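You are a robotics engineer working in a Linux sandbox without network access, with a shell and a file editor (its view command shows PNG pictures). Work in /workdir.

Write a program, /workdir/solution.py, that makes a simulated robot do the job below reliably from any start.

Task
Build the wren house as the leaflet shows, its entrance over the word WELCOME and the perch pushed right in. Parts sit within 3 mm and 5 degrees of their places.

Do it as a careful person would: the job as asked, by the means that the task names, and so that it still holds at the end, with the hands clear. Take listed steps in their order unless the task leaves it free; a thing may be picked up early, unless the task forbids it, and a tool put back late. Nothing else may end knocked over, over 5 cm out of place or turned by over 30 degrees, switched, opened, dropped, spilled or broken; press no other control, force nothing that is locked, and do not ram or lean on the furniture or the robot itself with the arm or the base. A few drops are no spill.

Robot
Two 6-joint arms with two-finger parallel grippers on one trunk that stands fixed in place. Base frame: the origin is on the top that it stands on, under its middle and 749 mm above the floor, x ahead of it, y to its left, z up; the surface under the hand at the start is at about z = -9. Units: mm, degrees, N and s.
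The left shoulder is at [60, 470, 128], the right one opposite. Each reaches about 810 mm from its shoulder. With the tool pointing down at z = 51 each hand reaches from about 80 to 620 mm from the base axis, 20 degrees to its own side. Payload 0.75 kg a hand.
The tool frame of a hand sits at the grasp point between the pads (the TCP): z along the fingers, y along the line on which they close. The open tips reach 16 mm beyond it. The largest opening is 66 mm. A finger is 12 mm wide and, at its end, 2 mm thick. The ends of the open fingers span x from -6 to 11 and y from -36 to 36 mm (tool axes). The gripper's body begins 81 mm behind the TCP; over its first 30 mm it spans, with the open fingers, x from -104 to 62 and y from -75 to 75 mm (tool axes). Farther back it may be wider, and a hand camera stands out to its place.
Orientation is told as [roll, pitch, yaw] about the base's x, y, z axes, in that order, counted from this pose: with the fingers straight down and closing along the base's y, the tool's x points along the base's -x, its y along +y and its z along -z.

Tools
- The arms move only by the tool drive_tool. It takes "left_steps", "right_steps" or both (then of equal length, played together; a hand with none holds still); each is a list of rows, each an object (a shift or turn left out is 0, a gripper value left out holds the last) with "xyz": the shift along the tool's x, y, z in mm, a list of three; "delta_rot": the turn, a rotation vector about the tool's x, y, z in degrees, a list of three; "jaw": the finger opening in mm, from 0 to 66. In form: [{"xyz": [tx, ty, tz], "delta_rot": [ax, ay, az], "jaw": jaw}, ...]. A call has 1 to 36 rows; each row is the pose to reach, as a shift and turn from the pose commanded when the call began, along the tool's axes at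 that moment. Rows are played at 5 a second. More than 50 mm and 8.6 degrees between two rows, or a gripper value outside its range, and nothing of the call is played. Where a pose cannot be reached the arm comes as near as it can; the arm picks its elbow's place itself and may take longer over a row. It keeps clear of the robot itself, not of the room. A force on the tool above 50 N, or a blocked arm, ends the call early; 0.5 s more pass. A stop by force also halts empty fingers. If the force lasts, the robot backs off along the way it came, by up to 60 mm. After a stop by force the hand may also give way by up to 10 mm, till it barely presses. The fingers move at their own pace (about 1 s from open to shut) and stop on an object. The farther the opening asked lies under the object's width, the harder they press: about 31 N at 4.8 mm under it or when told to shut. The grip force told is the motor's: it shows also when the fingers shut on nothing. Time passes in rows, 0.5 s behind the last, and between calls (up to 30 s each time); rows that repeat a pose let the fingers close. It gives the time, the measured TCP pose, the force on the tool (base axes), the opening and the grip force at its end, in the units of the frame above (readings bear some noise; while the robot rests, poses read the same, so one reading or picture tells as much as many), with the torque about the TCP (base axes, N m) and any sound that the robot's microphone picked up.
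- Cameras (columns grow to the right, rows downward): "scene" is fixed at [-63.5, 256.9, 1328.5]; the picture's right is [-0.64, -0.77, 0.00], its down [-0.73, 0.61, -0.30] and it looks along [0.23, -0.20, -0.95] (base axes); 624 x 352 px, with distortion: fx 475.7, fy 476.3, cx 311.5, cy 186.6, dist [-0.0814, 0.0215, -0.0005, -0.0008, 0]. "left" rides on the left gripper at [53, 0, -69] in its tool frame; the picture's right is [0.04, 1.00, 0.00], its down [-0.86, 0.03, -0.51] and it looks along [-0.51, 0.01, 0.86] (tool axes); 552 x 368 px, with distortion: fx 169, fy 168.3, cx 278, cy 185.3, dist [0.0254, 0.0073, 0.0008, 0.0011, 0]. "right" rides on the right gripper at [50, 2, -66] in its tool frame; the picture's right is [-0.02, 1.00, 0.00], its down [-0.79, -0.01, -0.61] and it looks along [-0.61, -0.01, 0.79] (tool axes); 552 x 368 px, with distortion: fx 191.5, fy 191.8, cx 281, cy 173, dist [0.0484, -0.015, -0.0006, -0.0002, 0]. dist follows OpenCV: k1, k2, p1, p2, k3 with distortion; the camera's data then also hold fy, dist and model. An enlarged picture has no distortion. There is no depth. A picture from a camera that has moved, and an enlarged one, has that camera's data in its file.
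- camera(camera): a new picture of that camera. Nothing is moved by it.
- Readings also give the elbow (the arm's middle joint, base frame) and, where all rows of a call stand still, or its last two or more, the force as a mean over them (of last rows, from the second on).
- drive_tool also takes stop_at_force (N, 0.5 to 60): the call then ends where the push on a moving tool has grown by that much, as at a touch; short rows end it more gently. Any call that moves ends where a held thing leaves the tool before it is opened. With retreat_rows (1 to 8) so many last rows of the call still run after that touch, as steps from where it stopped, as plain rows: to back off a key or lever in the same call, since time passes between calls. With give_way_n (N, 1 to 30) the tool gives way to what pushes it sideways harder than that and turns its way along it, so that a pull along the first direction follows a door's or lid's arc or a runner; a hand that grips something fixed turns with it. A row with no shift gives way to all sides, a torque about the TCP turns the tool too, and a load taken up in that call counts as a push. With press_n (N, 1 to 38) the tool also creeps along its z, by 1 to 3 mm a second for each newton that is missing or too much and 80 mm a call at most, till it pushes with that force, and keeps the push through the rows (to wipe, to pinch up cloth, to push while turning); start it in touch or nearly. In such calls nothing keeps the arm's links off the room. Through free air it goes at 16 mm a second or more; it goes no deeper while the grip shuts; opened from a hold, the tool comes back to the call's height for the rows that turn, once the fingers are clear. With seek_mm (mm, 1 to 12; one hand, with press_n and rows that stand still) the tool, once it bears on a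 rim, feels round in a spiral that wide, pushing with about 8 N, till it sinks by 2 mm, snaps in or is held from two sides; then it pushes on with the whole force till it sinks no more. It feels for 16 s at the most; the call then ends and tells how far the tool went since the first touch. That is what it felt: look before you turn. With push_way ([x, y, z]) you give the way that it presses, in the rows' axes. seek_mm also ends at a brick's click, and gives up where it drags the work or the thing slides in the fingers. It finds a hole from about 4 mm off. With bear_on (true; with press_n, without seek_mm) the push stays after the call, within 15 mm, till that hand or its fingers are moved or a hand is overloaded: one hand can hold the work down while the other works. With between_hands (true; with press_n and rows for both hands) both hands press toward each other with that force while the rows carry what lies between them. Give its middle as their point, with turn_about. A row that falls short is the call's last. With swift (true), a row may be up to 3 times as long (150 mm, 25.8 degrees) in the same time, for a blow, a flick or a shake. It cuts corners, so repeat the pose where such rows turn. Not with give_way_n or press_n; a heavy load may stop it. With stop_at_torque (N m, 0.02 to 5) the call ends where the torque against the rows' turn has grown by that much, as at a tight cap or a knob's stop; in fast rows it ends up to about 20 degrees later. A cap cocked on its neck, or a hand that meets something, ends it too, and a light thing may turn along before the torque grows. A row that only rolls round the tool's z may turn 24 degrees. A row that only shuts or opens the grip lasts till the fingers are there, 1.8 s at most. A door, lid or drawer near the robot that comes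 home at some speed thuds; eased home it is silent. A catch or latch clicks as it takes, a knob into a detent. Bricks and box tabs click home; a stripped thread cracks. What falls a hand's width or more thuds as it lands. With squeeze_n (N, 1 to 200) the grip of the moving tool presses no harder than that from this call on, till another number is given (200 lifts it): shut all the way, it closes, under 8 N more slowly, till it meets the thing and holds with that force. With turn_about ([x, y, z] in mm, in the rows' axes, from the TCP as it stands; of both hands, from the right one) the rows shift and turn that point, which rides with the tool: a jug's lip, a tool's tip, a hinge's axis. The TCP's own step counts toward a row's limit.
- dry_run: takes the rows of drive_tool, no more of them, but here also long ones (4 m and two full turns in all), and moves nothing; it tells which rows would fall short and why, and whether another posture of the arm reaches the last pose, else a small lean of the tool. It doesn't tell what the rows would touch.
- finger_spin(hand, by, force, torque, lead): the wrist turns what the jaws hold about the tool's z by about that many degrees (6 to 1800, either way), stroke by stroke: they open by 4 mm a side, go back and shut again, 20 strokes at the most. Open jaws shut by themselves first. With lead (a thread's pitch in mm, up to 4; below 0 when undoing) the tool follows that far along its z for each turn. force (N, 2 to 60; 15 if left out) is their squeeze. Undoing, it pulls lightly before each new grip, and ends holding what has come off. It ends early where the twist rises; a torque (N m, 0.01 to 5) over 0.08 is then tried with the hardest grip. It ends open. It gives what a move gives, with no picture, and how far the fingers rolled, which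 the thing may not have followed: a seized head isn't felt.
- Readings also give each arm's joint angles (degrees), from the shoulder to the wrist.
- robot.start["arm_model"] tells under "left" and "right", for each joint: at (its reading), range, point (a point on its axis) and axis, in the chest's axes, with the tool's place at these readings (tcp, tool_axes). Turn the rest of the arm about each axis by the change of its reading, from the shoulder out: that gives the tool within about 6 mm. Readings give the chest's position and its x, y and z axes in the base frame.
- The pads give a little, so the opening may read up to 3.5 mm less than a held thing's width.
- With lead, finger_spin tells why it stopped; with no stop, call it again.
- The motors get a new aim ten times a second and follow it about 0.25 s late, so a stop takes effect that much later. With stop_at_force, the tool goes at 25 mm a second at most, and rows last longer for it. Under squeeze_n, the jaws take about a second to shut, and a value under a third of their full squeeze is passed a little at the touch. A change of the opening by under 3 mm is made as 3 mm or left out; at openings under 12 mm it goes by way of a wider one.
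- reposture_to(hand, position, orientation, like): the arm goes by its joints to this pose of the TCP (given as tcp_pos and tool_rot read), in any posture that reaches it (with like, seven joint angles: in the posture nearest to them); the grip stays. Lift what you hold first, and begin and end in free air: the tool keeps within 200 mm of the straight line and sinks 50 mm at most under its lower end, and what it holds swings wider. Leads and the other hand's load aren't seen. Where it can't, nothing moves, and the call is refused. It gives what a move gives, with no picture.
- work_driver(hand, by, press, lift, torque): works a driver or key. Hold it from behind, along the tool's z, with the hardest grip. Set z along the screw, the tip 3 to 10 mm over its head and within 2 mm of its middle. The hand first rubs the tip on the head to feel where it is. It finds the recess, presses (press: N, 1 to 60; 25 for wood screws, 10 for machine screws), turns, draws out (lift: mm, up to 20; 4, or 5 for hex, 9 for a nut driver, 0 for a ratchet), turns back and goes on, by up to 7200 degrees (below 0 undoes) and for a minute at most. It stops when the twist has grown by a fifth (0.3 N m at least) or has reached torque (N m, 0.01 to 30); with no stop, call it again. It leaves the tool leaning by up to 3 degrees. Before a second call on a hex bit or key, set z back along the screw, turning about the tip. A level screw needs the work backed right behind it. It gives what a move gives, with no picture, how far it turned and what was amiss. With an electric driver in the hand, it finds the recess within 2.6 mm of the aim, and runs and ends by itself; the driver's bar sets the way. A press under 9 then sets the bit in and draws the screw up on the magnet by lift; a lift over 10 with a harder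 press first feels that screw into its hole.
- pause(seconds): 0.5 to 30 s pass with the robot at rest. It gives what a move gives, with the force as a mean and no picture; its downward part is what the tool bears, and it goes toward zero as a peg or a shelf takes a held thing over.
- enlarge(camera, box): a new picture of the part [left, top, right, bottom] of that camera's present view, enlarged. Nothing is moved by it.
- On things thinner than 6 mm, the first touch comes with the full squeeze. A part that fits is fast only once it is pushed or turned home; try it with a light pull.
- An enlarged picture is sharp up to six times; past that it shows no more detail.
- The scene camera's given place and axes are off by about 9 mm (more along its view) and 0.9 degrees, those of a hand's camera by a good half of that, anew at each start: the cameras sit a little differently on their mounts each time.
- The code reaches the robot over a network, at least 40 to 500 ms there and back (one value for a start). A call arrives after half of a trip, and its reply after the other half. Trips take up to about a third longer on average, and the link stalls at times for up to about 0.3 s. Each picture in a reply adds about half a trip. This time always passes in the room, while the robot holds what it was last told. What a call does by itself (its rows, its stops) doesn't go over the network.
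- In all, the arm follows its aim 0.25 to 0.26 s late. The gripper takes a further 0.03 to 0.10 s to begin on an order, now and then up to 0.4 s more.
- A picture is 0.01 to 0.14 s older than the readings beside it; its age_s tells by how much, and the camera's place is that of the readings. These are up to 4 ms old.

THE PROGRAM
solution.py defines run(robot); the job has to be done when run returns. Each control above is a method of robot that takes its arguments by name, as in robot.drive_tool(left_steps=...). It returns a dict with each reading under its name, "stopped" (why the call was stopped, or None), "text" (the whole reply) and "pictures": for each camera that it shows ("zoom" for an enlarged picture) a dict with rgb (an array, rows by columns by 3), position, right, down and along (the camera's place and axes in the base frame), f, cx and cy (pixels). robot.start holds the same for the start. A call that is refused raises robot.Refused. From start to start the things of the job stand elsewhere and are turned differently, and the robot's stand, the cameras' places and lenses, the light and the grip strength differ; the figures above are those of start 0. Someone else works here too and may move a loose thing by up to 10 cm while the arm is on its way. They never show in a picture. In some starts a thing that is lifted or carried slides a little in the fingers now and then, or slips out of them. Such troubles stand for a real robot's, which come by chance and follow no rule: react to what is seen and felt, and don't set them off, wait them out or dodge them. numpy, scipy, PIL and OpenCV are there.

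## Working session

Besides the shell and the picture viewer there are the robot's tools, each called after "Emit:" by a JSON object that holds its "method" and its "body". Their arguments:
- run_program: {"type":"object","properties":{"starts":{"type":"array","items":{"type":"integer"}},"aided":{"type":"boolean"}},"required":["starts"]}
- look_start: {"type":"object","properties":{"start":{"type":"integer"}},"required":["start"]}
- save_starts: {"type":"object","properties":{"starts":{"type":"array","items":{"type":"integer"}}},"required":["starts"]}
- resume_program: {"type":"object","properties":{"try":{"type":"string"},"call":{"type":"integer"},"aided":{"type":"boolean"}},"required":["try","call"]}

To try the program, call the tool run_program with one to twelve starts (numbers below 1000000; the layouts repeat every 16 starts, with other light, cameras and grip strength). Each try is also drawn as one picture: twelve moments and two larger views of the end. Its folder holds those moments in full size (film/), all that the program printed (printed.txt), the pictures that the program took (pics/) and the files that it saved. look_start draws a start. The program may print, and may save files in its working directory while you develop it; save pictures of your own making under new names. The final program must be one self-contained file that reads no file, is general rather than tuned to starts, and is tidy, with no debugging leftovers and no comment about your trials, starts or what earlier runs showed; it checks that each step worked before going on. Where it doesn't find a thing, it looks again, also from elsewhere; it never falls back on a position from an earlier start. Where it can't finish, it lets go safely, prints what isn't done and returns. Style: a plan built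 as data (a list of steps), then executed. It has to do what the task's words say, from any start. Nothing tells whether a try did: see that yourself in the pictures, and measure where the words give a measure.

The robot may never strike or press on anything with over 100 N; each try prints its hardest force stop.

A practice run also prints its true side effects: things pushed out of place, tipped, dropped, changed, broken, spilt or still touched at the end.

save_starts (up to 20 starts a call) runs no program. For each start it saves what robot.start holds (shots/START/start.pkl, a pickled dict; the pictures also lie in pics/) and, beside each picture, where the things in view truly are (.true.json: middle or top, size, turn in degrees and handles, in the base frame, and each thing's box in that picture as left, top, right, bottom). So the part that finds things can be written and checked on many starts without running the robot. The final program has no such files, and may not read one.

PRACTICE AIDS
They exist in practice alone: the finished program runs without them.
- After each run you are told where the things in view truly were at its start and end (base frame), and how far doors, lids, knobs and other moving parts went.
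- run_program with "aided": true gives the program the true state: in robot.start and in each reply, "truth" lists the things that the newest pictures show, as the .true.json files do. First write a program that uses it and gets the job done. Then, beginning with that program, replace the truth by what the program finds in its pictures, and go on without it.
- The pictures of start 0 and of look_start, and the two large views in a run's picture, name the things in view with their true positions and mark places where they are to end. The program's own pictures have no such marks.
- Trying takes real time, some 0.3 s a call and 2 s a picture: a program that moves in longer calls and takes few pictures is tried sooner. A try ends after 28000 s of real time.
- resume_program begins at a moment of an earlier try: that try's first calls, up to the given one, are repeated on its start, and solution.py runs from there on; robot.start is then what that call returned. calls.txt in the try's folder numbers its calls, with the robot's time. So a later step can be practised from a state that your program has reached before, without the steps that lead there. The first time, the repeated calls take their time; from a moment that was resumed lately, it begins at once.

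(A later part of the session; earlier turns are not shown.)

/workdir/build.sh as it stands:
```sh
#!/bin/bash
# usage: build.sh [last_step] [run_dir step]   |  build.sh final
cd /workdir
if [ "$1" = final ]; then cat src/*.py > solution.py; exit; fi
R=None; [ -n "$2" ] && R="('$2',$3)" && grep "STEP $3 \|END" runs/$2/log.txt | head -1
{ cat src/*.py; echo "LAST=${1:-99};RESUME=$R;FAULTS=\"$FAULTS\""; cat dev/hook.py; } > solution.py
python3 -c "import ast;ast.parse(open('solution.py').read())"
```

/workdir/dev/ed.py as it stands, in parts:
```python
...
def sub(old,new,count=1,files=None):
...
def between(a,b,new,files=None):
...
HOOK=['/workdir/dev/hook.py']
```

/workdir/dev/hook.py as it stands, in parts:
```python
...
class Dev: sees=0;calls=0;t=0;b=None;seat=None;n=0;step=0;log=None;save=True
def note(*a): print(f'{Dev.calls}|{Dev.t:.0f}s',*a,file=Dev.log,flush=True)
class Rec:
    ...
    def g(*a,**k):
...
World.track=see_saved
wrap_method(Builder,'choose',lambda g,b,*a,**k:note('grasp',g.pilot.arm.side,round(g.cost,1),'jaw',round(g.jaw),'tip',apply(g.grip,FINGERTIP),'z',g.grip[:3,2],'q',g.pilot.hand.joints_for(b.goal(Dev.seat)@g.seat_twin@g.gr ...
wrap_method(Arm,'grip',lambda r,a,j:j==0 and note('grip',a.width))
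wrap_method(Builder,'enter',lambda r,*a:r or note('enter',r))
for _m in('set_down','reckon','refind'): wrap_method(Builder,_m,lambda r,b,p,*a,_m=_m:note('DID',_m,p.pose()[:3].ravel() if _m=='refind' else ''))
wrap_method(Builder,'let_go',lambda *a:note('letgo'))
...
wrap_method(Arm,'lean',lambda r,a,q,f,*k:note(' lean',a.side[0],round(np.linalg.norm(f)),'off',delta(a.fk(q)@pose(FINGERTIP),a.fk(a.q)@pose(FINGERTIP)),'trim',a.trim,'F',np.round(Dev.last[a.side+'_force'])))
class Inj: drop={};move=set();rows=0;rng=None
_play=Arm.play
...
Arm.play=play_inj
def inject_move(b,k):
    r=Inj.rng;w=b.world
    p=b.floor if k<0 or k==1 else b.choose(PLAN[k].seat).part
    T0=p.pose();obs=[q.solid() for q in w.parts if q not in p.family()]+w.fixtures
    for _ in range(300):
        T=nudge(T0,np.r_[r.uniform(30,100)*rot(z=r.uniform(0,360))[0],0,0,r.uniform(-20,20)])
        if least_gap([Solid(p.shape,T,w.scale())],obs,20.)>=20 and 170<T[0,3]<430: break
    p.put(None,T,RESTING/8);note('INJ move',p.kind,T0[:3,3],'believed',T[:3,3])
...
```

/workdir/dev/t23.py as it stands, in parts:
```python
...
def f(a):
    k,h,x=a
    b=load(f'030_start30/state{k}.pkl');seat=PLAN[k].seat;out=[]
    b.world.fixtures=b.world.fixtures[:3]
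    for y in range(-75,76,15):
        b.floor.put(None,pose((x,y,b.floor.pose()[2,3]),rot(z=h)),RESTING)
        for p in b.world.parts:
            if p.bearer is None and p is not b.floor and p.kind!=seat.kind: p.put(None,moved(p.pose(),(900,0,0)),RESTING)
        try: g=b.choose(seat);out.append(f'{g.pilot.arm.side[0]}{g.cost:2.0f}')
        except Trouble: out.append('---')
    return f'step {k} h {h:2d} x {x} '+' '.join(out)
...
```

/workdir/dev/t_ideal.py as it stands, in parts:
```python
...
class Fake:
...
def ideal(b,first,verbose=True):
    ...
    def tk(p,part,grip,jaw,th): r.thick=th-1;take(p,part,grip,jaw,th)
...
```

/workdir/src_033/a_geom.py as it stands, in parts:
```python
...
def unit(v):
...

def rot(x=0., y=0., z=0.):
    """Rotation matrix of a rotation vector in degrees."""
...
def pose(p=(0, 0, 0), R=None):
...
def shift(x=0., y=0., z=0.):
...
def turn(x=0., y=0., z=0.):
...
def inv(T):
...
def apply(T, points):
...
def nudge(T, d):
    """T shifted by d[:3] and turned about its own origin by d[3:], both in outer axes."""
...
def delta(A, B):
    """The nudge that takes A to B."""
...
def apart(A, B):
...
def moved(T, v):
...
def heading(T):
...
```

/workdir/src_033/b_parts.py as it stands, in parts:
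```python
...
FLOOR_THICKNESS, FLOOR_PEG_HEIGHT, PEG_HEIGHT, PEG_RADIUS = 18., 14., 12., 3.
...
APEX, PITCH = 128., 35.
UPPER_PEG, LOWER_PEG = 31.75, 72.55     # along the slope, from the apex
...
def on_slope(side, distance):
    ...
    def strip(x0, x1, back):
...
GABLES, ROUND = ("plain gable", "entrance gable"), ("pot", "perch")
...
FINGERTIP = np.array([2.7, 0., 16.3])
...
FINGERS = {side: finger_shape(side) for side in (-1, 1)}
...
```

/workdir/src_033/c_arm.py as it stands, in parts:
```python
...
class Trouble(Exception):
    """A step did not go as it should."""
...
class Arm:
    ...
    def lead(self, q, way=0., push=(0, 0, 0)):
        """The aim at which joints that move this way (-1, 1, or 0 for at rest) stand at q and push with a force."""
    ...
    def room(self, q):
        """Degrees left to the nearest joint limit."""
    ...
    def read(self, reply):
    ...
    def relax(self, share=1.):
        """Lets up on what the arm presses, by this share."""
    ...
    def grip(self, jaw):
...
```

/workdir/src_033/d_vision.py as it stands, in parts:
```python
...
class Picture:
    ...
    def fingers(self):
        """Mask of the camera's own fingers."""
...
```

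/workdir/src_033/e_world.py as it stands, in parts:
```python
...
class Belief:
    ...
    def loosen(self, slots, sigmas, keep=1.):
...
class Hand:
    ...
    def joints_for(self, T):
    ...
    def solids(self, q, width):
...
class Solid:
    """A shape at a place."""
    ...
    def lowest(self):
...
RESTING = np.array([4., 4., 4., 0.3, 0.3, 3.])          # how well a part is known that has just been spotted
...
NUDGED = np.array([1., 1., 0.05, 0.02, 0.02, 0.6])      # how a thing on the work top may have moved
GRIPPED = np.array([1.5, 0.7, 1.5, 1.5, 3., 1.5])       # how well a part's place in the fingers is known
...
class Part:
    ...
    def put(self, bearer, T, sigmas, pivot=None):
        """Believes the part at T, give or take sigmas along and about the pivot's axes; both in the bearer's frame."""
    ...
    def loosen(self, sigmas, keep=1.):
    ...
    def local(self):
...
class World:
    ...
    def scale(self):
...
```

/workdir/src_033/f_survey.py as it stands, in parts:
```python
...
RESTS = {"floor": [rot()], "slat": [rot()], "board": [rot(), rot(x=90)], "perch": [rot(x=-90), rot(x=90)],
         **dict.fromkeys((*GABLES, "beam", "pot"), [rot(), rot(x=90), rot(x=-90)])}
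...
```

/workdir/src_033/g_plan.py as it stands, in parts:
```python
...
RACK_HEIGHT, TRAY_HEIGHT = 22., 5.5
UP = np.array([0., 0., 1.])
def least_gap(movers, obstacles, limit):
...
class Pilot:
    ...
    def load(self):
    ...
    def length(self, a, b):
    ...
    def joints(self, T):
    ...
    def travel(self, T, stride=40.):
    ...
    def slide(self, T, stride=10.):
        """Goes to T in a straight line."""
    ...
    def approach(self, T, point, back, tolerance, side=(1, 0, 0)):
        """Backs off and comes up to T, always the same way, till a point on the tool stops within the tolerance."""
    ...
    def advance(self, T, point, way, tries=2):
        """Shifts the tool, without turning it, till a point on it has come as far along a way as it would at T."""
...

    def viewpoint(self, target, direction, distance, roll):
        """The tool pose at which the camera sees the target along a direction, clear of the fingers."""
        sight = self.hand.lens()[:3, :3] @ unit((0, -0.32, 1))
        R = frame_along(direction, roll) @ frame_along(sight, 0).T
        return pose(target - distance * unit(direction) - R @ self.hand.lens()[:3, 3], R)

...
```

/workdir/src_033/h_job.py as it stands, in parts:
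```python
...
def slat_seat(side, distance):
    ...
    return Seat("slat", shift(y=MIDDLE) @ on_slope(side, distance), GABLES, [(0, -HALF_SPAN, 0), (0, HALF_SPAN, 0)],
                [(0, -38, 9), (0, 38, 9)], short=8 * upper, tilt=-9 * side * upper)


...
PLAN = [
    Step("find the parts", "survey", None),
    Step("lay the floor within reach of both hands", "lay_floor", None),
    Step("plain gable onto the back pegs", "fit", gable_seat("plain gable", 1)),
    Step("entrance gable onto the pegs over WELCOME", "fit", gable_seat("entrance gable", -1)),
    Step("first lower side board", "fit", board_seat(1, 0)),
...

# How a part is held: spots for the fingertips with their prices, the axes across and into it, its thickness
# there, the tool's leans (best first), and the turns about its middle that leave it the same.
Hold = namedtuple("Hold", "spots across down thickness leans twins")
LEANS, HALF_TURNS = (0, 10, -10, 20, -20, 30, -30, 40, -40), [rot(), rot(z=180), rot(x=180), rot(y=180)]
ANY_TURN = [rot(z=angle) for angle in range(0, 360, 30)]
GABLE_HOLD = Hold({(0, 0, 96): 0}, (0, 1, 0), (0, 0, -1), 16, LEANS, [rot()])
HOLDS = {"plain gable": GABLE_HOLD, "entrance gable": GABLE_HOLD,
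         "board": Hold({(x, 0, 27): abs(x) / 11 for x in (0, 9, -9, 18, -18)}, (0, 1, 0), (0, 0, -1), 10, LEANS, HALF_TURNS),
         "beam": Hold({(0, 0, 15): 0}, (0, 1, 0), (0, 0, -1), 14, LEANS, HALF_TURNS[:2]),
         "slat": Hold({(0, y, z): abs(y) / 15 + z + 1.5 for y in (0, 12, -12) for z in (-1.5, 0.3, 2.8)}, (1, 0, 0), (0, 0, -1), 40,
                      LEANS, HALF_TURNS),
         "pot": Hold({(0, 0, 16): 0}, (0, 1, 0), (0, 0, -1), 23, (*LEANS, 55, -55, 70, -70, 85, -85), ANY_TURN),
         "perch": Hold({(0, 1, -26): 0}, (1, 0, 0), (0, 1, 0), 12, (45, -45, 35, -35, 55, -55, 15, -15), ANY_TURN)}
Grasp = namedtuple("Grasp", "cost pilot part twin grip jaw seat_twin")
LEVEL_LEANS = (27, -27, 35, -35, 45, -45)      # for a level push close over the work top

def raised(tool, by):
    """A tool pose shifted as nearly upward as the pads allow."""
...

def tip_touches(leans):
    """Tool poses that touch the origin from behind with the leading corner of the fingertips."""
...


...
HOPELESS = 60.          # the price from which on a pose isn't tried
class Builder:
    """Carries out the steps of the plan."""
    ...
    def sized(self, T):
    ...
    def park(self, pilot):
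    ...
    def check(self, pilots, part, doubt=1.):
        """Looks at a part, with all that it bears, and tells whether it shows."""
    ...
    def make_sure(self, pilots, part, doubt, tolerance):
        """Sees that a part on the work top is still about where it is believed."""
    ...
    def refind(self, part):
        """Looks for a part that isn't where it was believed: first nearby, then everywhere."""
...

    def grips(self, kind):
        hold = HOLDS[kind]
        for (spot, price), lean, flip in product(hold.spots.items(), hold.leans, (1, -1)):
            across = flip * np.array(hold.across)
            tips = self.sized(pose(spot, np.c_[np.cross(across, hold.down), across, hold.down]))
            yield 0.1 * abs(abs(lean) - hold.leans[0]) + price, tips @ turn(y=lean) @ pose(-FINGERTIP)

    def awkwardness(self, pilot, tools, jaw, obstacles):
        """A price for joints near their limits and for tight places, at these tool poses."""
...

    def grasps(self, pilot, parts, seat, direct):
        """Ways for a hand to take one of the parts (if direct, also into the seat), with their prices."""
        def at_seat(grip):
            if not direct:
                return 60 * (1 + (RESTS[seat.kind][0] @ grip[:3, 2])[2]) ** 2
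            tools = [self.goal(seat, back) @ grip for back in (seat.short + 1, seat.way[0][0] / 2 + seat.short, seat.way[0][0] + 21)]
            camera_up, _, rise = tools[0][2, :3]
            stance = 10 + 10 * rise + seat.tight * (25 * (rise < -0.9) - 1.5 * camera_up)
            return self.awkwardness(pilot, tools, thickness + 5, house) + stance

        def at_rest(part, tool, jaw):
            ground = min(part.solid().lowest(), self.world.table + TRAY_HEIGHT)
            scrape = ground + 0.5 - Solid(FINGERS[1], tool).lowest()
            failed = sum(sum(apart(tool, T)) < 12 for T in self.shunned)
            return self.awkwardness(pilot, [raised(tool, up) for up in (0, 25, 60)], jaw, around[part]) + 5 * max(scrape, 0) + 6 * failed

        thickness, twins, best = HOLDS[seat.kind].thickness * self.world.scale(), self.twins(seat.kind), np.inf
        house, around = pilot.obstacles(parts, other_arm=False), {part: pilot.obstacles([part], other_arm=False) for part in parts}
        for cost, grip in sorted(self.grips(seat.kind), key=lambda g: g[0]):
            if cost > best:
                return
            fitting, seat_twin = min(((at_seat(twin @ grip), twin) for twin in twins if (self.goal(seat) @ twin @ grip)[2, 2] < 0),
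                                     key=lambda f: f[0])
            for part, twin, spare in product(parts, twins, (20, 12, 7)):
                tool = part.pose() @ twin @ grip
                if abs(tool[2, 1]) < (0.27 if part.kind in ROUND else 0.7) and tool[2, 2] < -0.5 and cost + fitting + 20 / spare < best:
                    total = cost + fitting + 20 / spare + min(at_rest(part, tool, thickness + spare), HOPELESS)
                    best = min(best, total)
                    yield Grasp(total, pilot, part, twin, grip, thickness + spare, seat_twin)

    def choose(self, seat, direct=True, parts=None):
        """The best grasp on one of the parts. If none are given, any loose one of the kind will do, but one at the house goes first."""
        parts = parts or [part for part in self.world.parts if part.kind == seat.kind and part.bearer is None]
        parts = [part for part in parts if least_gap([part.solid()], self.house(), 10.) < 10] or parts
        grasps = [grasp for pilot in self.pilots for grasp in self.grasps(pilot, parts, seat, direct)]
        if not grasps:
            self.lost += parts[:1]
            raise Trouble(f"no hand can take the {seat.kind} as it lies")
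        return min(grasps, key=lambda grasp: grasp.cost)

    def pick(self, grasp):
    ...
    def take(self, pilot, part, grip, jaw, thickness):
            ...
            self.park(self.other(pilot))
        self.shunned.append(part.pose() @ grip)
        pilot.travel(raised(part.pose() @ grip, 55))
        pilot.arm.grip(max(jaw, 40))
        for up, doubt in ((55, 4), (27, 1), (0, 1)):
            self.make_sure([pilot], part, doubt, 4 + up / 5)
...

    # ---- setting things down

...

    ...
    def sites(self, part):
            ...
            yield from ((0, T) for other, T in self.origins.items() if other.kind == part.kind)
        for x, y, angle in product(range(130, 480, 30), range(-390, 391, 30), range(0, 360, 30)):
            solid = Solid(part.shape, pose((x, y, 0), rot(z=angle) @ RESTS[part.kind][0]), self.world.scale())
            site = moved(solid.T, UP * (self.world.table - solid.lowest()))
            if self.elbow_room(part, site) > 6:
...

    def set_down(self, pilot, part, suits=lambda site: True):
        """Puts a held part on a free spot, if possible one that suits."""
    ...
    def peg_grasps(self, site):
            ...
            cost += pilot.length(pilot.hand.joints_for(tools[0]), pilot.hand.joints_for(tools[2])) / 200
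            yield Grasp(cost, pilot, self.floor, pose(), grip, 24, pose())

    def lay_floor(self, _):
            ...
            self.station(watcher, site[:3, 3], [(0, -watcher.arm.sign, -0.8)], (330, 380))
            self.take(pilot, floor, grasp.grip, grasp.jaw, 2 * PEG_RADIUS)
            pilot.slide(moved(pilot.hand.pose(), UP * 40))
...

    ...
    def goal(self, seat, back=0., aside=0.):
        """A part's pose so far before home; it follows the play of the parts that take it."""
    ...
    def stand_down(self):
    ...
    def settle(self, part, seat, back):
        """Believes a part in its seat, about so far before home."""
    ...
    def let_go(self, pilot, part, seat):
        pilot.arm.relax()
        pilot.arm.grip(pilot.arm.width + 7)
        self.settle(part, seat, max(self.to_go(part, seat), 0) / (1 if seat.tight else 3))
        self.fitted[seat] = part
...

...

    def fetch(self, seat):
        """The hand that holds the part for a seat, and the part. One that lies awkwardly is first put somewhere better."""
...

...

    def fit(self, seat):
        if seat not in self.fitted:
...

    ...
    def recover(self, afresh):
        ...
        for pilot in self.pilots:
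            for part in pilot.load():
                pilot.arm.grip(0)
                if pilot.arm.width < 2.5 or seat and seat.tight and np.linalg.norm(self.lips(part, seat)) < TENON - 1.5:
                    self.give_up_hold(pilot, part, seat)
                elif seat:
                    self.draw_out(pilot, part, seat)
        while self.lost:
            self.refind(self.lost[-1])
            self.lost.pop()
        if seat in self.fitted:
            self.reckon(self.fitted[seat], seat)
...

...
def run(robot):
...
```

```bash
cd /workdir/dev && cat ed.py && python3 - <<'E'
from ed import *
sub('short=8 * upper, tilt','short=9 * upper, tilt')
sub('''        pilot.arm.grip(pilot.arm.width + 7)
        self.settle(part, seat, max(''','''        pilot.arm.grip(pilot.arm.width + (5 if seat.tilt else 7))
        self.settle(part, seat, max(''')
sub('GABLE_HOLD = Hold({(0, 0, 96): 0},','GABLE_HOLD = Hold({(0, 0, 80): 0, (0, 0, 96): 4},')
sub('''Grasp = namedtuple("Grasp", "cost pilot part twin grip jaw seat_twin")
''','''# One that has fallen on a face is taken by a peg or by its edges, and handed over.
PEG_HOLDS = [Hold({tuple(apply(T, (0, 4 * face, 7))): 0}, T[:3, 0], T[:3, :3] @ unit((0, face, -0.3)), 2 * PEG_RADIUS, LEANS[:3], [rot()])
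             for T in (on_slope(1, UPPER_PEG), on_slope(-1, UPPER_PEG)) for face in (1, -1)]
EDGE_HOLDS = {**dict.fromkeys(GABLES, PEG_HOLDS),
              "board": [Hold({(36, 3.3, 20): 0, (36, 1, 20): 2}, (0, 0, 1), (0, 1, 0), 40, LEANS, HALF_TURNS)],
              "beam": [Hold({(x, 5, 15): 0 for x in (36, -36)}, (0, 0, 1), (0, 1, 0), 30, LEANS, HALF_TURNS[:2])]}
Grasp = namedtuple("Grasp", "cost pilot part twin grip thickness jaw seat_twin", defaults=[None] * 5)
''')
sub('''    def grips(self, kind):
        hold = HOLDS[kind]
        for (spot, price), lean, flip in product(hold.spots.items(), hold.leans, (1, -1)):
            across = flip * np.array(hold.across)
            tips = self.sized(pose(spot, np.c_[np.cross(across, hold.down), across, hold.down]))
            yield 0.1 * abs(abs(lean) - hold.leans[0]) + price, tips @ turn(y=lean) @ pose(-FINGERTIP)
''','''    def grips(self, holds):
        """Tool poses on a part, each with its price and the part's thickness there."""
        for hold in holds:
            for (spot, price), lean, flip in product(hold.spots.items(), hold.leans, (1, -1)):
                across = flip * np.array(hold.across)
                tips = self.sized(pose(spot, np.c_[np.cross(across, hold.down), across, hold.down])) @ turn(y=lean)
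                yield 0.1 * abs(abs(lean) - hold.leans[0]) + price, tips @ pose(-FINGERTIP), hold.thickness * self.world.scale()
''')
E
grep -n "twins" ../src/*.py; cat t_ideal.py t26.py
```

```text
import glob
def sub(old,new,count=1,files=None):
    hits=[f for f in (files or sorted(glob.glob('/workdir/src/*.py'))) if old in open(f).read()]
    n=sum(open(f).read().count(old) for f in hits)
    assert n==count or (count==0 and n),(n,hits,old[:80])
    for f in hits:
        s=open(f).read();open(f,'w').write(s.replace(old,new))
def between(a,b,new,files=None):
    "replace from a (inclusive) up to b (exclusive)"
    hits=[f for f in (files or sorted(glob.glob('/workdir/src/*.py'))) if a in open(f).read()]
    assert len(hits)==1,(hits,a)
    s=open(hits[0]).read();assert s.count(a)==1,a
    i=s.index(a);j=s.index(b,i+len(a)) if b else len(s)
    open(hits[0],'w').write(s[:i]+new+s[j:])
HOOK=['/workdir/dev/hook.py']
../src/h_job.py:69:Hold = namedtuple("Hold", "spots across down thickness leans twins")
../src/h_job.py:129:    def twins(self, kind):
../src/h_job.py:131:        return [pose(middle, R) @ pose(-middle) for R in (HOLDS[kind].twins if kind in HOLDS else [rot()])]
../src/h_job.py:266:        thickness, twins, best = HOLDS[seat.kind].thickness * self.world.scale(), self.twins(seat.kind), np.inf
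../src/h_job.py:271:            fitting, seat_twin = min(((at_seat(twin @ grip), twin) for twin in twins if (self.goal(seat) @ twin @ grip)[2, 2] < 0),
../src/h_job.py:273:            for part, twin, spare in product(parts, twins, (20, 12, 7)):
../src/h_job.py:372:        for (base, site), twin in product(self.sites(part), self.twins(part.kind)):
"ideal robot: python3 t_ideal.py run/stateK.pkl K"
from common import *
import traceback
class Fake:
    class Refused(Exception): pass
    def __init__(s,b): s.b=b;s.arms={p.arm.side:p.arm for p in b.pilots};s.n=0
    def reply(s,side,T,jaw=None):
        a=s.arms[side];aim=a.ik(T);q=a.q.copy();s.n+=1
        for _ in range(4): q=np.clip(a.q,aim-(a.lead(q,1)-q),aim-(a.lead(q,-1)-q))
        T=a.fk(q);w=a.width if jaw is None else jaw
        if jaw==0: w=s.thick
        return {side+'_tcp_pos':T[:3,3],side+'_tool_rot':Rotation.from_matrix(T[:3,:3]@np.diag([-1.,1,-1])).as_euler('xyz',degrees=True),side+'_gripper_width':w,side+'_joint angles':[0]*7}
    def drive_tool(s,**kw):
        (k,rows),=kw.items();side=k[:-6];a=s.arms[side]
        return s.reply(side,a.fk(a.aim)@pose(rows[-1]['xyz'],rot(*rows[-1]['delta_rot'])),rows[0].get('jaw'))
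    def reposture_to(s,hand,position,orientation,like): return s.reply(hand,hand_pose(position,orientation))
def ideal(b,first,verbose=True):
    r=Fake(b);b.world.robot=r
    for k,v in dict(origins={},backer=None,lost=[],shunned=[],reckoned=[],seat=None).items(): b.__dict__.setdefault(k,v)
    for a in r.arms.values(): a.robot=r
    state={'tamped':False}
    def look(pilots,points,doubts):
        for s,p in b.fitted.items():
            if not s.tight or state['tamped']: p.put(b.floor,b.sized(s.place),SEATED)
        return defaultdict(lambda:1.)
    b.look=look;tamp=b.tamp;poke=b.poke;choose=b.choose;out=[]
    def t(*a): tamp(*a);state['tamped']=True
    def pk(pilots,T,touches,jaw,but):
        p,tool=poke(pilots,T,touches,jaw,but);out.append(f"p{b.awkwardness(p,[tool],jaw,p.obstacles(but,False)):.0f}");return p,tool
    def ch(*a):
        g=choose(*a);out.append(f'{g.pilot.arm.side[0]}{g.cost:.0f}');return g
    take=b.take
    def tk(p,part,grip,jaw,th): r.thick=th-1;take(p,part,grip,jaw,th)
    b.tamp,b.poke,b.choose,b.take,b.refind=t,pk,ch,tk,lambda p:None
    for k,step in list(enumerate(PLAN))[first:]:
        for tries in range(4):
            try: tries and b.recover(tries%2==0);getattr(b,step.action)(step.seat);break
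            except Trouble as e: out.append(f'TROUBLE {k} {e} {[f.name for f in traceback.extract_tb(e.__traceback__)][2:]}')
        else: out.append('FAILED');break
    else:
        for p in b.pilots: b.park(p)
    print(' '.join(dict.fromkeys(out) if 0 else out),'calls',r.n,flush=True)
if __name__=='__main__':
    for f in sys.argv[2:]: ideal(load(f'{f}/state{sys.argv[1]}.pkl'),int(sys.argv[1]))
"random layouts with the ideal robot: t26.py first last"
from t_ideal import *
from multiprocessing import Pool
import io,contextlib
RUNS=[os.path.basename(d) for d in sorted(glob.glob('/workdir/runs/029*')+glob.glob('/workdir/runs/030*')+glob.glob('/workdir/runs/031_start3[78]')) if os.path.exists(d+'/state3.pkl')]
RUNS=[r if len(load(r+'/state1.pkl').world.fixtures)>3 else '032_start35' for r in RUNS]
RUNS=[r.replace('030_start40','032_start40') for r in RUNS]
RUNS=[r.replace('029_start14','031_start30') for r in RUNS]
def make(seed):
    r=np.random.default_rng(seed);run=RUNS[seed%len(RUNS)]
    b=load(run+'/state1.pkl');w=b.world
    grid=plan_grid(2.5,w.table+10);g=np.min([p.solid().gaps(grid.reshape(-1,3),30) for p in w.parts if p.on_work_top()],0).reshape(grid.shape[:2])
    free=(b.free_ground>0).astype(np.uint8);free=np.where(g<25,cv2.morphologyEx(free,cv2.MORPH_CLOSE,np.ones((9,9))),free)
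    lx,ly=w.fixtures[3].T[:2,3];d=np.rint((np.r_[r.uniform(480,550),r.uniform(-85,55)]-(lx,ly))/2.5).astype(int)
    free=np.roll(free,d,(0,1));b.free_ground=2.5*(cv2.distanceTransform(free,cv2.DIST_L2,5)-cv2.distanceTransform(1-free,cv2.DIST_L2,5));d=np.r_[d*2.5,0]
    w.fixtures[3]=Solid(LEAFLET,moved(w.fixtures[3].T,d))
    for p in w.parts: p.put(None,moved(p.pose(),d),RESTING)
    note=''
    for p in r.choice([p for p in w.parts if p.kind not in('slat','floor')],2,replace=False):
        obs=[q.solid() for q in w.parts if q is not p]+w.fixtures
        for _ in range(200):
            T=nudge(p.pose(),np.r_[r.uniform(20,140)*rot(z=r.uniform(0,360))[0],0,0,r.uniform(-90,90)]);s=Solid(p.shape,T,w.scale())
            cells=((s.outward(p.shape.skin)-PLAN_CORNER)[:,:2]/2.5).astype(int).clip(0,np.array(free.shape)-1);f=b.free_ground[tuple(cells.T)]
            if f.min()>3: T=moved(T,UP*(w.table-s.lowest()))
            elif f.max()>-8: continue
            if least_gap([Solid(p.shape,T,w.scale())],obs,14.)>=14 and 140<T[0,3]<500 and abs(T[1,3])<420: p.put(None,T,RESTING);note+=f' {p.kind[:3]}({T[0,3]:.0f},{T[1,3]:.0f},{heading(T):.0f})';break
    b.origins={p:p.pose() for p in w.parts}
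    return b,f'{seed} {note}: '
def f(seed):
    b,note=make(seed);s=io.StringIO()
    with contextlib.redirect_stdout(s): ideal(b,1)
    return note+s.getvalue().strip()+f' site {b.floor.pose()[:2,3].round()}'
if __name__=='__main__':
  with Pool(2) as P:
    for l in P.imap(f,range(int(sys.argv[1]),int(sys.argv[2])) if len(sys.argv)==3 else eval(sys.argv[1])): print(l[:420],flush=True)
```

```bash
cd /workdir/dev && python3 - <<'E'
from ed import *
between('# How a part is held:','LEVEL_LEANS =','''# The turns about its middle that leave a part the same.
HALF_TURNS, ANY_TURN = [rot(), rot(z=180), rot(x=180), rot(y=180)], [rot(z=angle) for angle in range(0, 360, 30)]
TWINS = {"board": HALF_TURNS, "slat": HALF_TURNS, "beam": HALF_TURNS[:2], "pot": ANY_TURN, "perch": ANY_TURN}

# How a part is held: spots for the fingertips with their prices, the axes across and into it, its thickness
# there, and the tool's leans (best first).
Hold = namedtuple("Hold", "spots across down thickness leans")
LEANS = (0, 10, -10, 20, -20, 30, -30, 40, -40)
HOLDS = {**dict.fromkeys(GABLES, Hold({(0, 0, 80): 0, (0, 0, 96): 4}, (0, 1, 0), (0, 0, -1), 16, LEANS)),
         "board": Hold({(x, 0, 27): abs(x) / 11 for x in (0, 9, -9, 18, -18)}, (0, 1, 0), (0, 0, -1), 10, LEANS),
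         "beam": Hold({(0, 0, 15): 0}, (0, 1, 0), (0, 0, -1), 14, LEANS),
         "slat": Hold({(0, y, z): abs(y) / 15 + z + 1.5 for y in (0, 12, -12) for z in (-1.5, 0.3, 2.8)}, (1, 0, 0), (0, 0, -1), 40, LEANS),
         "pot": Hold({(0, 0, 16): 0}, (0, 1, 0), (0, 0, -1), 23, (*LEANS, 55, -55, 70, -70, 85, -85)),
         "perch": Hold({(0, 1, -26): 0}, (1, 0, 0), (0, 1, 0), 12, (45, -45, 35, -35, 55, -55, 15, -15))}
# One that has fallen on a face is taken by a peg or by its edges, and handed over.
PEG_HOLDS = [Hold({tuple(apply(T, (0, 4 * face, 7))): 0}, T[:3, 0], T[:3, :3] @ unit((0, face, -0.3)), 2 * PEG_RADIUS, LEANS[:3])
             for T in (on_slope(1, UPPER_PEG), on_slope(-1, UPPER_PEG)) for face in (1, -1)]
EDGE_HOLDS = {**dict.fromkeys(GABLES, PEG_HOLDS),
              "board": [Hold({(36, 3.3, 20): 0, (36, 1, 20): 2}, (0, 0, 1), (0, 1, 0), 40, LEANS)],
              "beam": [Hold({(x, 5, 15): 0 for x in (36, -36)}, (0, 0, 1), (0, 1, 0), 30, LEANS)]}
Grasp = namedtuple("Grasp", "cost pilot part grip thickness jaw twin seat_twin", defaults=[None] * 5)
''')
sub('(HOLDS[kind].twins if kind in HOLDS else [rot()])','TWINS.get(kind, [rot()])')
sub('''def tip_touches(''','''def edgewise(kind, grip):
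    return kind in EDGE_HOLDS and abs(grip[1, 1]) < 0.7


def tip_touches(''')
between('    def grasps(self','    # ---- setting things down','''    def grasps(self, pilot, parts, seat, direct):
        """Ways for a hand to take one of the parts (if direct, also into the seat), with their prices."""
        def at_seat(grip):
            if not direct:
                return 8 if edgewise(seat.kind, grip) else 60 * (1 + (RESTS[seat.kind][0] @ grip[:3, 2])[2]) ** 2
            tools = [self.goal(seat, back) @ grip for back in (seat.short + 1, seat.way[0][0] / 2 + seat.short, seat.way[0][0] + 21)]
            camera_up, _, rise = tools[0][2, :3]
            stance = 10 + 10 * rise + seat.tight * (25 * (rise < -0.9) - 1.5 * camera_up)
            return self.awkwardness(pilot, tools, thickness + 5, house) + stance if rise < 0 else np.inf

        def at_rest(part, tool, jaw):
            ground = min(part.solid().lowest(), self.world.table + TRAY_HEIGHT)
            scrape = ground + 0.5 - Solid(FINGERS[1], tool).lowest()
            failed = sum(sum(apart(tool, T)) < 12 for T in self.shunned)
            return self.awkwardness(pilot, [raised(tool, up) for up in (0, 25, 60)], jaw, around[part]) + 5 * max(scrape, 0) + 6 * failed

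        house, twins, best = pilot.obstacles(parts, other_arm=False), self.twins(seat.kind), np.inf
        around = {part: pilot.obstacles([part], other_arm=bool(part.bearer)) for part in parts}
        holds = [HOLDS[seat.kind]] + ([] if direct else EDGE_HOLDS.get(seat.kind, []))
        for cost, grip, thickness in sorted(self.grips(holds), key=lambda g: g[0]):
            if cost > best:
                return
            fitting, seat_twin = min(((at_seat(twin @ grip), twin) for twin in twins), key=lambda f: f[0])
            for part, twin, spare in product(parts, twins, (20, 12, 7)):
                tool = part.pose() @ twin @ grip
                if abs(tool[2, 1]) < (0.27 if part.kind in ROUND else 0.7) and tool[2, 2] < -0.5 and cost + fitting + 20 / spare < best:
                    total = cost + fitting + 20 / spare + at_rest(part, tool, thickness + spare)
                    best = min(best, total)
                    yield Grasp(total, pilot, part, twin @ grip, thickness, thickness + spare, twin, seat_twin)

    def choose(self, seat, direct=True, parts=None):
        """The best grasp on one of the parts. If none are given, any loose one of the kind will do, but one at the house goes first."""
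        parts = parts or [part for part in self.world.parts if part.kind == seat.kind and part.bearer is None]
        parts = [part for part in parts if least_gap([part.solid()], self.house(), 10.) < 10] or parts
        grasps = [grasp for pilot in self.pilots if pilot.hand is not parts[0].bearer for grasp in self.grasps(pilot, parts, seat, direct)]
        return min(grasps, key=lambda grasp: grasp.cost, default=Grasp(np.inf, None, parts[0]))

    def pick(self, grasp):
        """Takes a part, lifts it and sees how it sits in the fingers."""
        pilot, part = grasp.pilot, grasp.part
        if grasp.cost >= HOPELESS:
            self.lost.append(part)
            raise Trouble(f"no hand can get at the {part.kind} as it lies")
        self.take(grasp)
        part.put(pilot.hand, part.local() @ grasp.twin @ inv(grasp.seat_twin), GRIPPED, pose(FINGERTIP))
        pilot.slide(raised(pilot.hand.pose(), 45))
        self.check([pilot], part, 0.5)
        return pilot, part

    def take(self, grasp):
        """Shuts a hand on a part, having seen at each stage that it is still there. If the other hand has it, that one lets go."""
        _, pilot, part, grip, thickness, jaw, *_ = grasp
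        other = self.other(pilot)
        if not other.load() and least_gap(pilot.hand.solids(pilot.joints(raised(part.pose() @ grip, 40)), jaw), other.solids(), 50.) < 50:
            self.stand_down()
            self.park(other)
        self.shunned.append(part.pose() @ grip)
        pilot.travel(raised(part.pose() @ grip, 62))
        pilot.arm.grip(max(jaw, 40))
        self.make_sure([pilot], part, 4, 15)
        pilot.arm.grip(jaw)
        pilot.slide(raised(part.pose() @ grip, self.clear_of(part, grip)))
        self.make_sure([pilot], part, 1, 10)
        tool = part.pose() @ grip
        back = unit(delta(tool, raised(tool, 1))[:3])
        pilot.approach(raised(tool, self.clear_of(part, grip)), FINGERTIP, back, 0.3 + (jaw - thickness) / 25)
        pilot.advance(tool, FINGERTIP, -back, 3)
        self.make_sure([pilot], part, 1, 4)
        pilot.arm.relax()
        pilot.arm.grip(0)
        if not -4 < pilot.arm.width - thickness < 2.5:
            self.lost.append(part)
            pilot.arm.grip(jaw)
            pilot.slide(raised(pilot.hand.pose(), 60))
            raise Trouble(f"the fingers missed the {part.kind}")
        self.shunned.pop()
        giver, held = part.bearer, inv(pilot.hand.pose()) @ part.pose()
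        error = delta(pose(FINGERTIP), held @ grip @ pose(FINGERTIP)) * (1, 0, 1, 0, 1, 0)
        part.put(pilot.hand, nudge(pose(FINGERTIP), error) @ pose(-FINGERTIP) @ inv(grip), GRIPPED, pose(FINGERTIP))
        if giver:
            other.release(9, 50)
        for neighbour in self.world.parts:
            if neighbour.bearer is None:
                neighbour.loosen(2 * NUDGED)

''')
sub('''        self.shunned.append(part.pose() @ grip)
        pilot.travel(raised(part.pose() @ grip, 62))
''','''        self.shunned.append(part.pose() @ grip)
        over = max(27, APEX * self.world.scale() - apply(grip, FINGERTIP)[2]) if part.kind in GABLES else 27
        pilot.travel(raised(part.pose() @ grip, over + 28))
''')
sub('self.clear_of(part, grip)','over',2)
sub('''    def viewpoint(self''','''    def release(self, wider, back):
        """Opens the fingers by so much and draws them straight back."""
        self.arm.grip(self.arm.width + wider)
        self.slide(self.hand.pose() @ shift(z=-back))

    def viewpoint(self''')
sub('''        pilot.arm.grip(pilot.arm.width + 7)
        pilot.slide(moved(pilot.hand.pose(), -40 * pilot.hand.pose()[:3, 2]))
''','''        pilot.release(7, 40)
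''')
sub('yield Grasp(cost, pilot, self.floor, pose(), grip, 24, pose())','yield Grasp(cost, pilot, self.floor, grip, 2 * PEG_RADIUS, 24)')
sub('self.take(pilot, floor, grasp.grip, grasp.jaw, 2 * PEG_RADIUS)','self.take(grasp)')
between('    def fetch(self','    def fit(self','''    def hold_out(self, pilot, part):
        """Holds a part upright in the air, where the other hand can take it from above."""
        def cost(site):
            tool, taker = site @ inv(part.local()), self.other(pilot)
            giving = self.awkwardness(pilot, [tool, tool @ shift(z=-50)], pilot.arm.width, obstacles) + 10 * max(tool[2, 2], 0)
            if giving > HOPELESS or least_gap([Solid(part.shape, site, self.world.scale())], obstacles, 30.) < 30:
                return np.inf
            around = obstacles + pilot.hand.solids(pilot.hand.joints_for(tool), pilot.arm.width)[2:]
            taking = min(self.awkwardness(taker, [raised(site @ grip, up) for up in (0, 70)], 40, around) for grip in grips)
            return giving + taking + pilot.length(pilot.arm.q, pilot.hand.joints_for(tool)) / 200

        obstacles, grips = pilot.obstacles(other_arm=False), [grip for _, grip, _ in self.grips([HOLDS[part.kind]])][:2]
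        places = product((220, 300, 380), range(-120, 121, 60), (70, 130, 190), range(0, 360, 30), self.twins(part.kind)[::2])
        site = min((shift(x, y, z) @ turn(z=angle) @ twin for x, y, z, angle, twin in places), key=cost)
        if cost(site) > HOPELESS:
            raise Trouble(f"the {part.kind} can't be handed over")
        self.stand_down()
        self.park(self.other(pilot))
        pilot.travel(site @ inv(part.local()), 20)
        self.check([pilot], part)

    def fetch(self, seat):
        """The hand that holds the part for a seat, and the part. One that lies awkwardly is first brought somewhere better."""
        def better(site):
            probe.kind = seat.kind
            probe.put(None, site, RESTING)
            return self.choose(seat, True, [probe]).cost < min(grasp.cost - 10, 20)

        for pilot in self.pilots:
            if pilot.load():
                return pilot, pilot.load()[0]
        self.seat, probe = None, self.world.probe
        if not self.fitted:
            self.lay_floor(None)
        grasp, parts = self.choose(seat), None
        for _ in range(2):
            interim = self.choose(seat, False, parts) if grasp.cost > 22 else grasp
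            if interim.cost >= grasp.cost - 16:
                break
            pilot, part = self.pick(interim)
            if edgewise(part.kind, interim.grip):
                self.hold_out(pilot, part)
            else:
                self.set_down(pilot, part, better)
            grasp, parts = self.choose(seat, True, [part]), [part]
            if not part.bearer:
                break
        pilot, part = self.pick(grasp)
        self.seat = seat
        return pilot, part

''')
sub('''        for x, y, angle in product(range(130, 480, 30), range(-390, 391, 30), range(0, 360, 30)):
            solid = Solid(part.shape, pose((x, y, 0), rot(z=angle) @ RESTS[part.kind][0]), self.world.scale())
''','''        rests = RESTS[part.kind][1:] if edgewise(part.kind, part.local()) else RESTS[part.kind][:1]
        for x, y, angle, rest in product(range(130, 480, 30), range(-390, 391, 30), range(0, 360, 30), rests):
            solid = Solid(part.shape, pose((x, y, 0), rot(z=angle) @ rest), self.world.scale())
''')
sub('''        while self.lost:
            self.refind(self.lost[-1])
''','''        while self.lost:
            if self.lost[-1].bearer is None:
                self.refind(self.lost[-1])
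''')
sub("def tk(p,part,grip,jaw,th): r.thick=th-1;take(p,part,grip,jaw,th)","def tk(g): r.thick=g.thickness-1;take(g)",files=['t_ideal.py'])
sub("{g.pilot.arm.side[0]}","{g.pilot and g.pilot.arm.side[0]}",files=['t_ideal.py'])
sub("lambda g,b,*a,**k:note(","lambda g,b,*a,**k:g.pilot and note(",files=HOOK)
E
cat > t32.py <<'E'
"flat parts with the ideal robot"
from t_ideal import *
from multiprocessing import Pool
import io,contextlib
RUNS=[os.path.basename(d) for d in sorted(glob.glob('/workdir/runs/033*')) if os.path.exists(d+'/state10.pkl')]
def f(seed):
    r=np.random.default_rng(seed);run=RUNS[seed%len(RUNS)];k=[2,3,7,8][seed%4]
    b=load(run+f'/state{k}.pkl');w=b.world
    p=[p for p in w.parts if p.kind==PLAN[k].seat.kind and p.bearer is None][0]
    obs=[q.solid() for q in w.parts if q is not p]+w.fixtures;T0=p.pose()
    for n in range(300):
        T=nudge(T0@turn(x=r.choice([90,-90])),np.r_[r.normal(0,10+n,2),0,0,0,r.normal(0,20+n)]);T=moved(T,UP*(w.table+6-Solid(p.shape,T,w.scale()).lowest()))
        if least_gap([Solid(p.shape,T,w.scale())],obs,5.)>=5: break
    p.put(None,T,RESTING);s=io.StringIO();ho=b.hold_out
    def h(pl,pt): ho(pl,pt);print('out',pt.pose()[:3,3].round(),round(heading(pt.pose())),pl.arm.q.round(),end=' ')
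    b.hold_out=h;full=PLAN[:];del PLAN[k+1:];t=time.time()
    with contextlib.redirect_stdout(s): ideal(b,k)
    PLAN[:]=full
    return f'{seed} {run[9:]} {p.kind[:5]} {p.solid().middle[:2].round()} {time.time()-t:.0f}s '+s.getvalue().strip()
if __name__=='__main__':
  with Pool(2) as P:
    for l in P.imap(f,range(int(sys.argv[1]),int(sys.argv[2])) if len(sys.argv)==3 else eval(sys.argv[1])): print(' '.join(l.split())[:300],flush=True)
E
python3 t32.py 0 16
```

```text
0 101 plain [255. 63.] 4s out [221. -59. 63.] 150 [ -51. 36. 77. -81. 75. -105.] Noneinf l10 r6 calls 46
1 103 entra [254. -65.] 4s out [ 220. -116. 123.] 150 [-59. 23. 90. -98. 59. -35.] Noneinf l16 r5 calls 44
2 104 board [307. 15.] 7s out [ 220. -120. 190.] 180 [ -73. 21. 107. -149. 39. -116.] Noneinf l9 r4 calls 51
3 106 beam [254. 54.] 8s out [223. 119. 192.] -31 [ 86. 24. 101. -137. 44. -123.] Noneinf r9 l1 calls 46
4 108 plain [257. 70.] 4s out [222. -60. 70.] 150 [ -49. 35. 77. -83. 78. -107.] Noneinf l10 r7 calls 47
5 110 entra [253. -42.] 4s out [221. -59. 62.] -30 [-50. 36. 72. -82. 77. 73.] Noneinf l9 r5 calls 48
6 111 board [307. 15.] 7s out [ 380. -120. 130.] 150 [ -44. 52. 61. -98. 76. -154.] Noneinf l9 r3 calls 46
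7 98 beam [255. -13.] 4s out [298. 117. 185.] 0 [ 54. 32. 88. 122. 44. -43.] Noneinf r9 l2 calls 47
8 99 plain [248. 94.] 18s out [221. -60. 70.] 120 [-51. 29. 84. -80. 82. 149.] Noneinf l9 rinf r5 r9 r9 calls 66
9 101 entra [254. -41.] 3s out [ 222. -120. 70.] -30 [ -55. 45. 58. -79. 72. -115.] Noneinf l10 r5 calls 45
10 103 board [311. -4.] 7s out [ 300. -118. 184.] 150 [ -51. 36. 80. -99. 73. -156.] Noneinf l9 r3 calls 51
11 104 beam [256. 15.] 4s out [298. 117. 185.] 0 [ 54. 32. 88. 121. 46. -41.] Noneinf r9 l2 calls 43
12 106 plain [255. 107.] 6s out [ 382. -119. 70.] -180 [ -44. 44. 59. -85. 54. -119.] Noneinf l9 Noneinf r5 linf l4 l4 calls 70
13 108 entra [255. -40.] 4s out [221. -60. 70.] -30 [-49. 35. 75. -83. 78. 72.] Noneinf l9 r5 calls 45
14 110 board [311. 17.] 7s out [ 300. -120. 190.] 150 [ -50. 35. 79. -101. 72. -151.] Noneinf l9 r4 calls 45
15 111 beam [254. 14.] 4s out [297. 119. 184.] 30 [ 50. 38. 78. 100. 72. -27.] Noneinf r9 l2 calls 46
```

```bash
cd /workdir/dev && python3 - <<'E'
from ed import *
sub('''        pilot, part = self.pick(grasp)
        self.seat = seat
        return pilot, part
''','''        self.seat = seat
        return self.pick(grasp)
''')
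sub('''            for part in pilot.load():
                pilot.arm.grip(0)
''','''            for part in pilot.load():
                afresh = afresh or edgewise(part.kind, part.local())
                pilot.arm.grip(0)
''')
sub("    Dev.b=b\n","""    Dev.b=b
    for p in b.pilots:
        q=p.arm.q;p.arm.read(robot.start)
        if abs(q-p.arm.q).max()>1: p.arm.aim=p.arm.lead(p.arm.q)
""",files=HOOK)
sub("class Inj: drop={};","class Inj: flat=set();drop={};",files=HOOK)
sub("def inject_move(","""_pick=Builder.pick
def pick_inj(b,g):
    r=_pick(b,g);p=g.pilot
    if Dev.step in Inj.flat:
        Inj.flat.discard(Dev.step);F=pose(FINGERTIP);T=p.hand.pose()@F;ax=unit(np.cross(T[:3,1],UP))
        Ts=[nudge(T,np.r_[0,0,-15,ax*s*25])@inv(F) for s in Inj.rng.permutation([1,-1])]
        p.slide(max(Ts,key=lambda T:min(5,p.arm.room(p.hand.joints_for(T)))));note('INJ flat');p.arm.grip(p.arm.width+25);p.slide(moved(p.hand.pose(),UP*50));p.arm.grip(0);raise Trouble('left the tool')
    return r
Builder.pick=pick_inj
def inject_move(""",files=HOOK)
sub("for _m in('set_down',","for _m in('hold_out','set_down',",files=HOOK)
E
cd /workdir; ./build.sh 4 033_start96 3; tail -3 runs/033_start96/calls.txt | cut -c1-100
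```

```text
148|198s STEP 3 entrance gable onto the pegs over WELCOME real 359 cpu 52
366 525.5 s reposture_to
367 526.8 s drive_tool
368 527.5 s reposture_to
```

Emit:
{"method": "resume_program", "body": {"try": "033_start96", "call": 188}}

```text
start 96: the program crashed; ended at 258 s after 0 calls; force stops 0; side effects: none; picture: runs/034_start96/film.png
truly, at the start (base frame, mm): wren house floor middle [334.0, -75.0, 7.0], turned -94.0 degrees; entrance gable middle [370.0, 228.0, 61.0], turned 87.0 degrees; plain gable middle [406.0, 223.0, 61.0], turned -96.0 degrees; side board middle [303.0, 295.0, 19.0], turned 87.0 degrees; side board middle [296.0, 167.0, 19.0], turned 87.0 degrees; side board middle [243.0, 298.0, 19.0], turned -93.0 degrees; side board middle [236.0, 170.0, 19.0], turned -93.0 degrees; roof slat middle [389.0, -192.0, 12.0], turned 88.0 degrees; roof slat middle [375.0, -273.0, 12.0], turned 88.0 degrees; roof slat middle [372.0, -334.0, 12.0], turned 88.0 degrees; roof slat middle [366.0, -417.0, 12.0], turned 70.0 degrees; ridge beam middle [200.0, -263.0, 20.0], turned 88.0 degrees; chimney pot middle [254.0, -260.0, 17.0], turned -41.0 degrees; perch middle [221.0, -359.0, 5.0], turned 104.0 degrees; roof rack middle [315.0, -301.0, -1.0], turned -92.0 degrees; wall rack middle [335.0, 229.0, 1.0], turned -93.0 degrees
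truly, at the end (base frame, mm): wren house floor middle [251.0, -15.0, 7.0], turned 0.0 degrees; entrance gable middle [426.0, 224.0, 19.0], turned 85.0 degrees; plain gable middle [250.0, 57.0, 71.0], turned 180.0 degrees; side board middle [303.0, 295.0, 19.0], turned 87.0 degrees; side board middle [296.0, 167.0, 19.0], turned 87.0 degrees; side board middle [243.0, 298.0, 19.0], turned -93.0 degrees; side board middle [236.0, 170.0, 19.0], turned -93.0 degrees; roof slat middle [389.0, -192.0, 12.0], turned 88.0 degrees; roof slat middle [375.0, -273.0, 12.0], turned 88.0 degrees; roof slat middle [372.0, -334.0, 12.0], turned 88.0 degrees; roof slat middle [366.0, -417.0, 12.0], turned 70.0 degrees; ridge beam middle [200.0, -263.0, 20.0], turned 88.0 degrees; chimney pot middle [254.0, -260.0, 17.0], turned -41.0 degrees; perch middle [221.0, -359.0, 5.0], turned 104.0 degrees; roof rack middle [315.0, -301.0, -1.0], turned -92.0 degrees; wall rack middle [335.0, 229.0, 1.0], turned -93.0 degrees
Traceback (most recent call last):
  File "solution.py", line 2298, in run
    first=RESUME[1];b,Dev.calls,Dev.n=load(f'/workdir/runs/{RESUME[0]}/state{first}.pkl',robot);b.__dict__={**Builder(robot).__dict__,**b.__dict__}
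                                                                                                              ~~~~~~~^^^^^^^
  File "solution.py", line 1488, in __init__
    self.world = World(robot)
                 ~~~~~^^^^^^^
  File "solution.py", line 787, in __init__
    self.left, self.right = self.hands = [Hand(self.belief, Arm(robot, side)) for side in ("left", "right")]
                                                            ~~~^^^^^^^^^^^^^
  File "solution.py", line 304, in __init__
    self.told_mount = inv(self.fk(self.q)) @ Picture(robot.start["pictures"][side]).frame
                                                     ~~~~~~~~~~~~~~~~~~~~~~~^^^^^^
KeyError: 'left'
```

```bash
cd /workdir/dev && python3 - <<'E'
from ed import *
sub(";b.__dict__={**Builder(robot).__dict__,**b.__dict__}","",files=HOOK)
E
cd /workdir; ./build.sh 4 033_start96 3
```

```text
148|198s STEP 3 entrance gable onto the pegs over WELCOME real 359 cpu 52
```

Emit:
{"method": "resume_program", "body": {"try": "033_start96", "call": 188}}

```text
start 96: the program ran to its end; ended at 388 s after 104 calls; force stops 0; side effects: none; picture: runs/035_start96/film.png
truly, at the start (base frame, mm): wren house floor middle [334.0, -75.0, 7.0], turned -94.0 degrees; entrance gable middle [370.0, 228.0, 61.0], turned 87.0 degrees; plain gable middle [406.0, 223.0, 61.0], turned -96.0 degrees; side board middle [303.0, 295.0, 19.0], turned 87.0 degrees; side board middle [296.0, 167.0, 19.0], turned 87.0 degrees; side board middle [243.0, 298.0, 19.0], turned -93.0 degrees; side board middle [236.0, 170.0, 19.0], turned -93.0 degrees; roof slat middle [389.0, -192.0, 12.0], turned 88.0 degrees; roof slat middle [375.0, -273.0, 12.0], turned 88.0 degrees; roof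 slat middle [372.0, -334.0, 12.0], turned 88.0 degrees; roof slat middle [366.0, -417.0, 12.0], turned 70.0 degrees; ridge beam middle [200.0, -263.0, 20.0], turned 88.0 degrees; chimney pot middle [254.0, -260.0, 17.0], turned -41.0 degrees; perch middle [221.0, -359.0, 5.0], turned 104.0 degrees; roof rack middle [315.0, -301.0, -1.0], turned -92.0 degrees; wall rack middle [335.0, 229.0, 1.0], turned -93.0 degrees
truly, at the end (base frame, mm): wren house floor middle [251.0, -15.0, 7.0], turned 0.0 degrees; entrance gable middle [250.0, -57.0, 71.0], turned 0.0 degrees; plain gable middle [250.0, 56.0, 71.0], turned 180.0 degrees; side board middle [303.0, 295.0, 19.0], turned 87.0 degrees; side board middle [296.0, 167.0, 19.0], turned 87.0 degrees; side board middle [243.0, 298.0, 19.0], turned -93.0 degrees; side board middle [236.0, 170.0, 19.0], turned -93.0 degrees; roof slat middle [389.0, -192.0, 12.0], turned 88.0 degrees; roof slat middle [375.0, -273.0, 12.0], turned 88.0 degrees; roof slat middle [372.0, -334.0, 12.0], turned 88.0 degrees; roof slat middle [366.0, -417.0, 12.0], turned 70.0 degrees; ridge beam middle [200.0, -263.0, 20.0], turned 88.0 degrees; chimney pot middle [254.0, -260.0, 17.0], turned -41.0 degrees; perch middle [221.0, -359.0, 5.0], turned 104.0 degrees; roof rack middle [315.0, -301.0, -1.0], turned -92.0 degrees; wall rack middle [335.0, 229.0, 1.0], turned -93.0 degrees
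```

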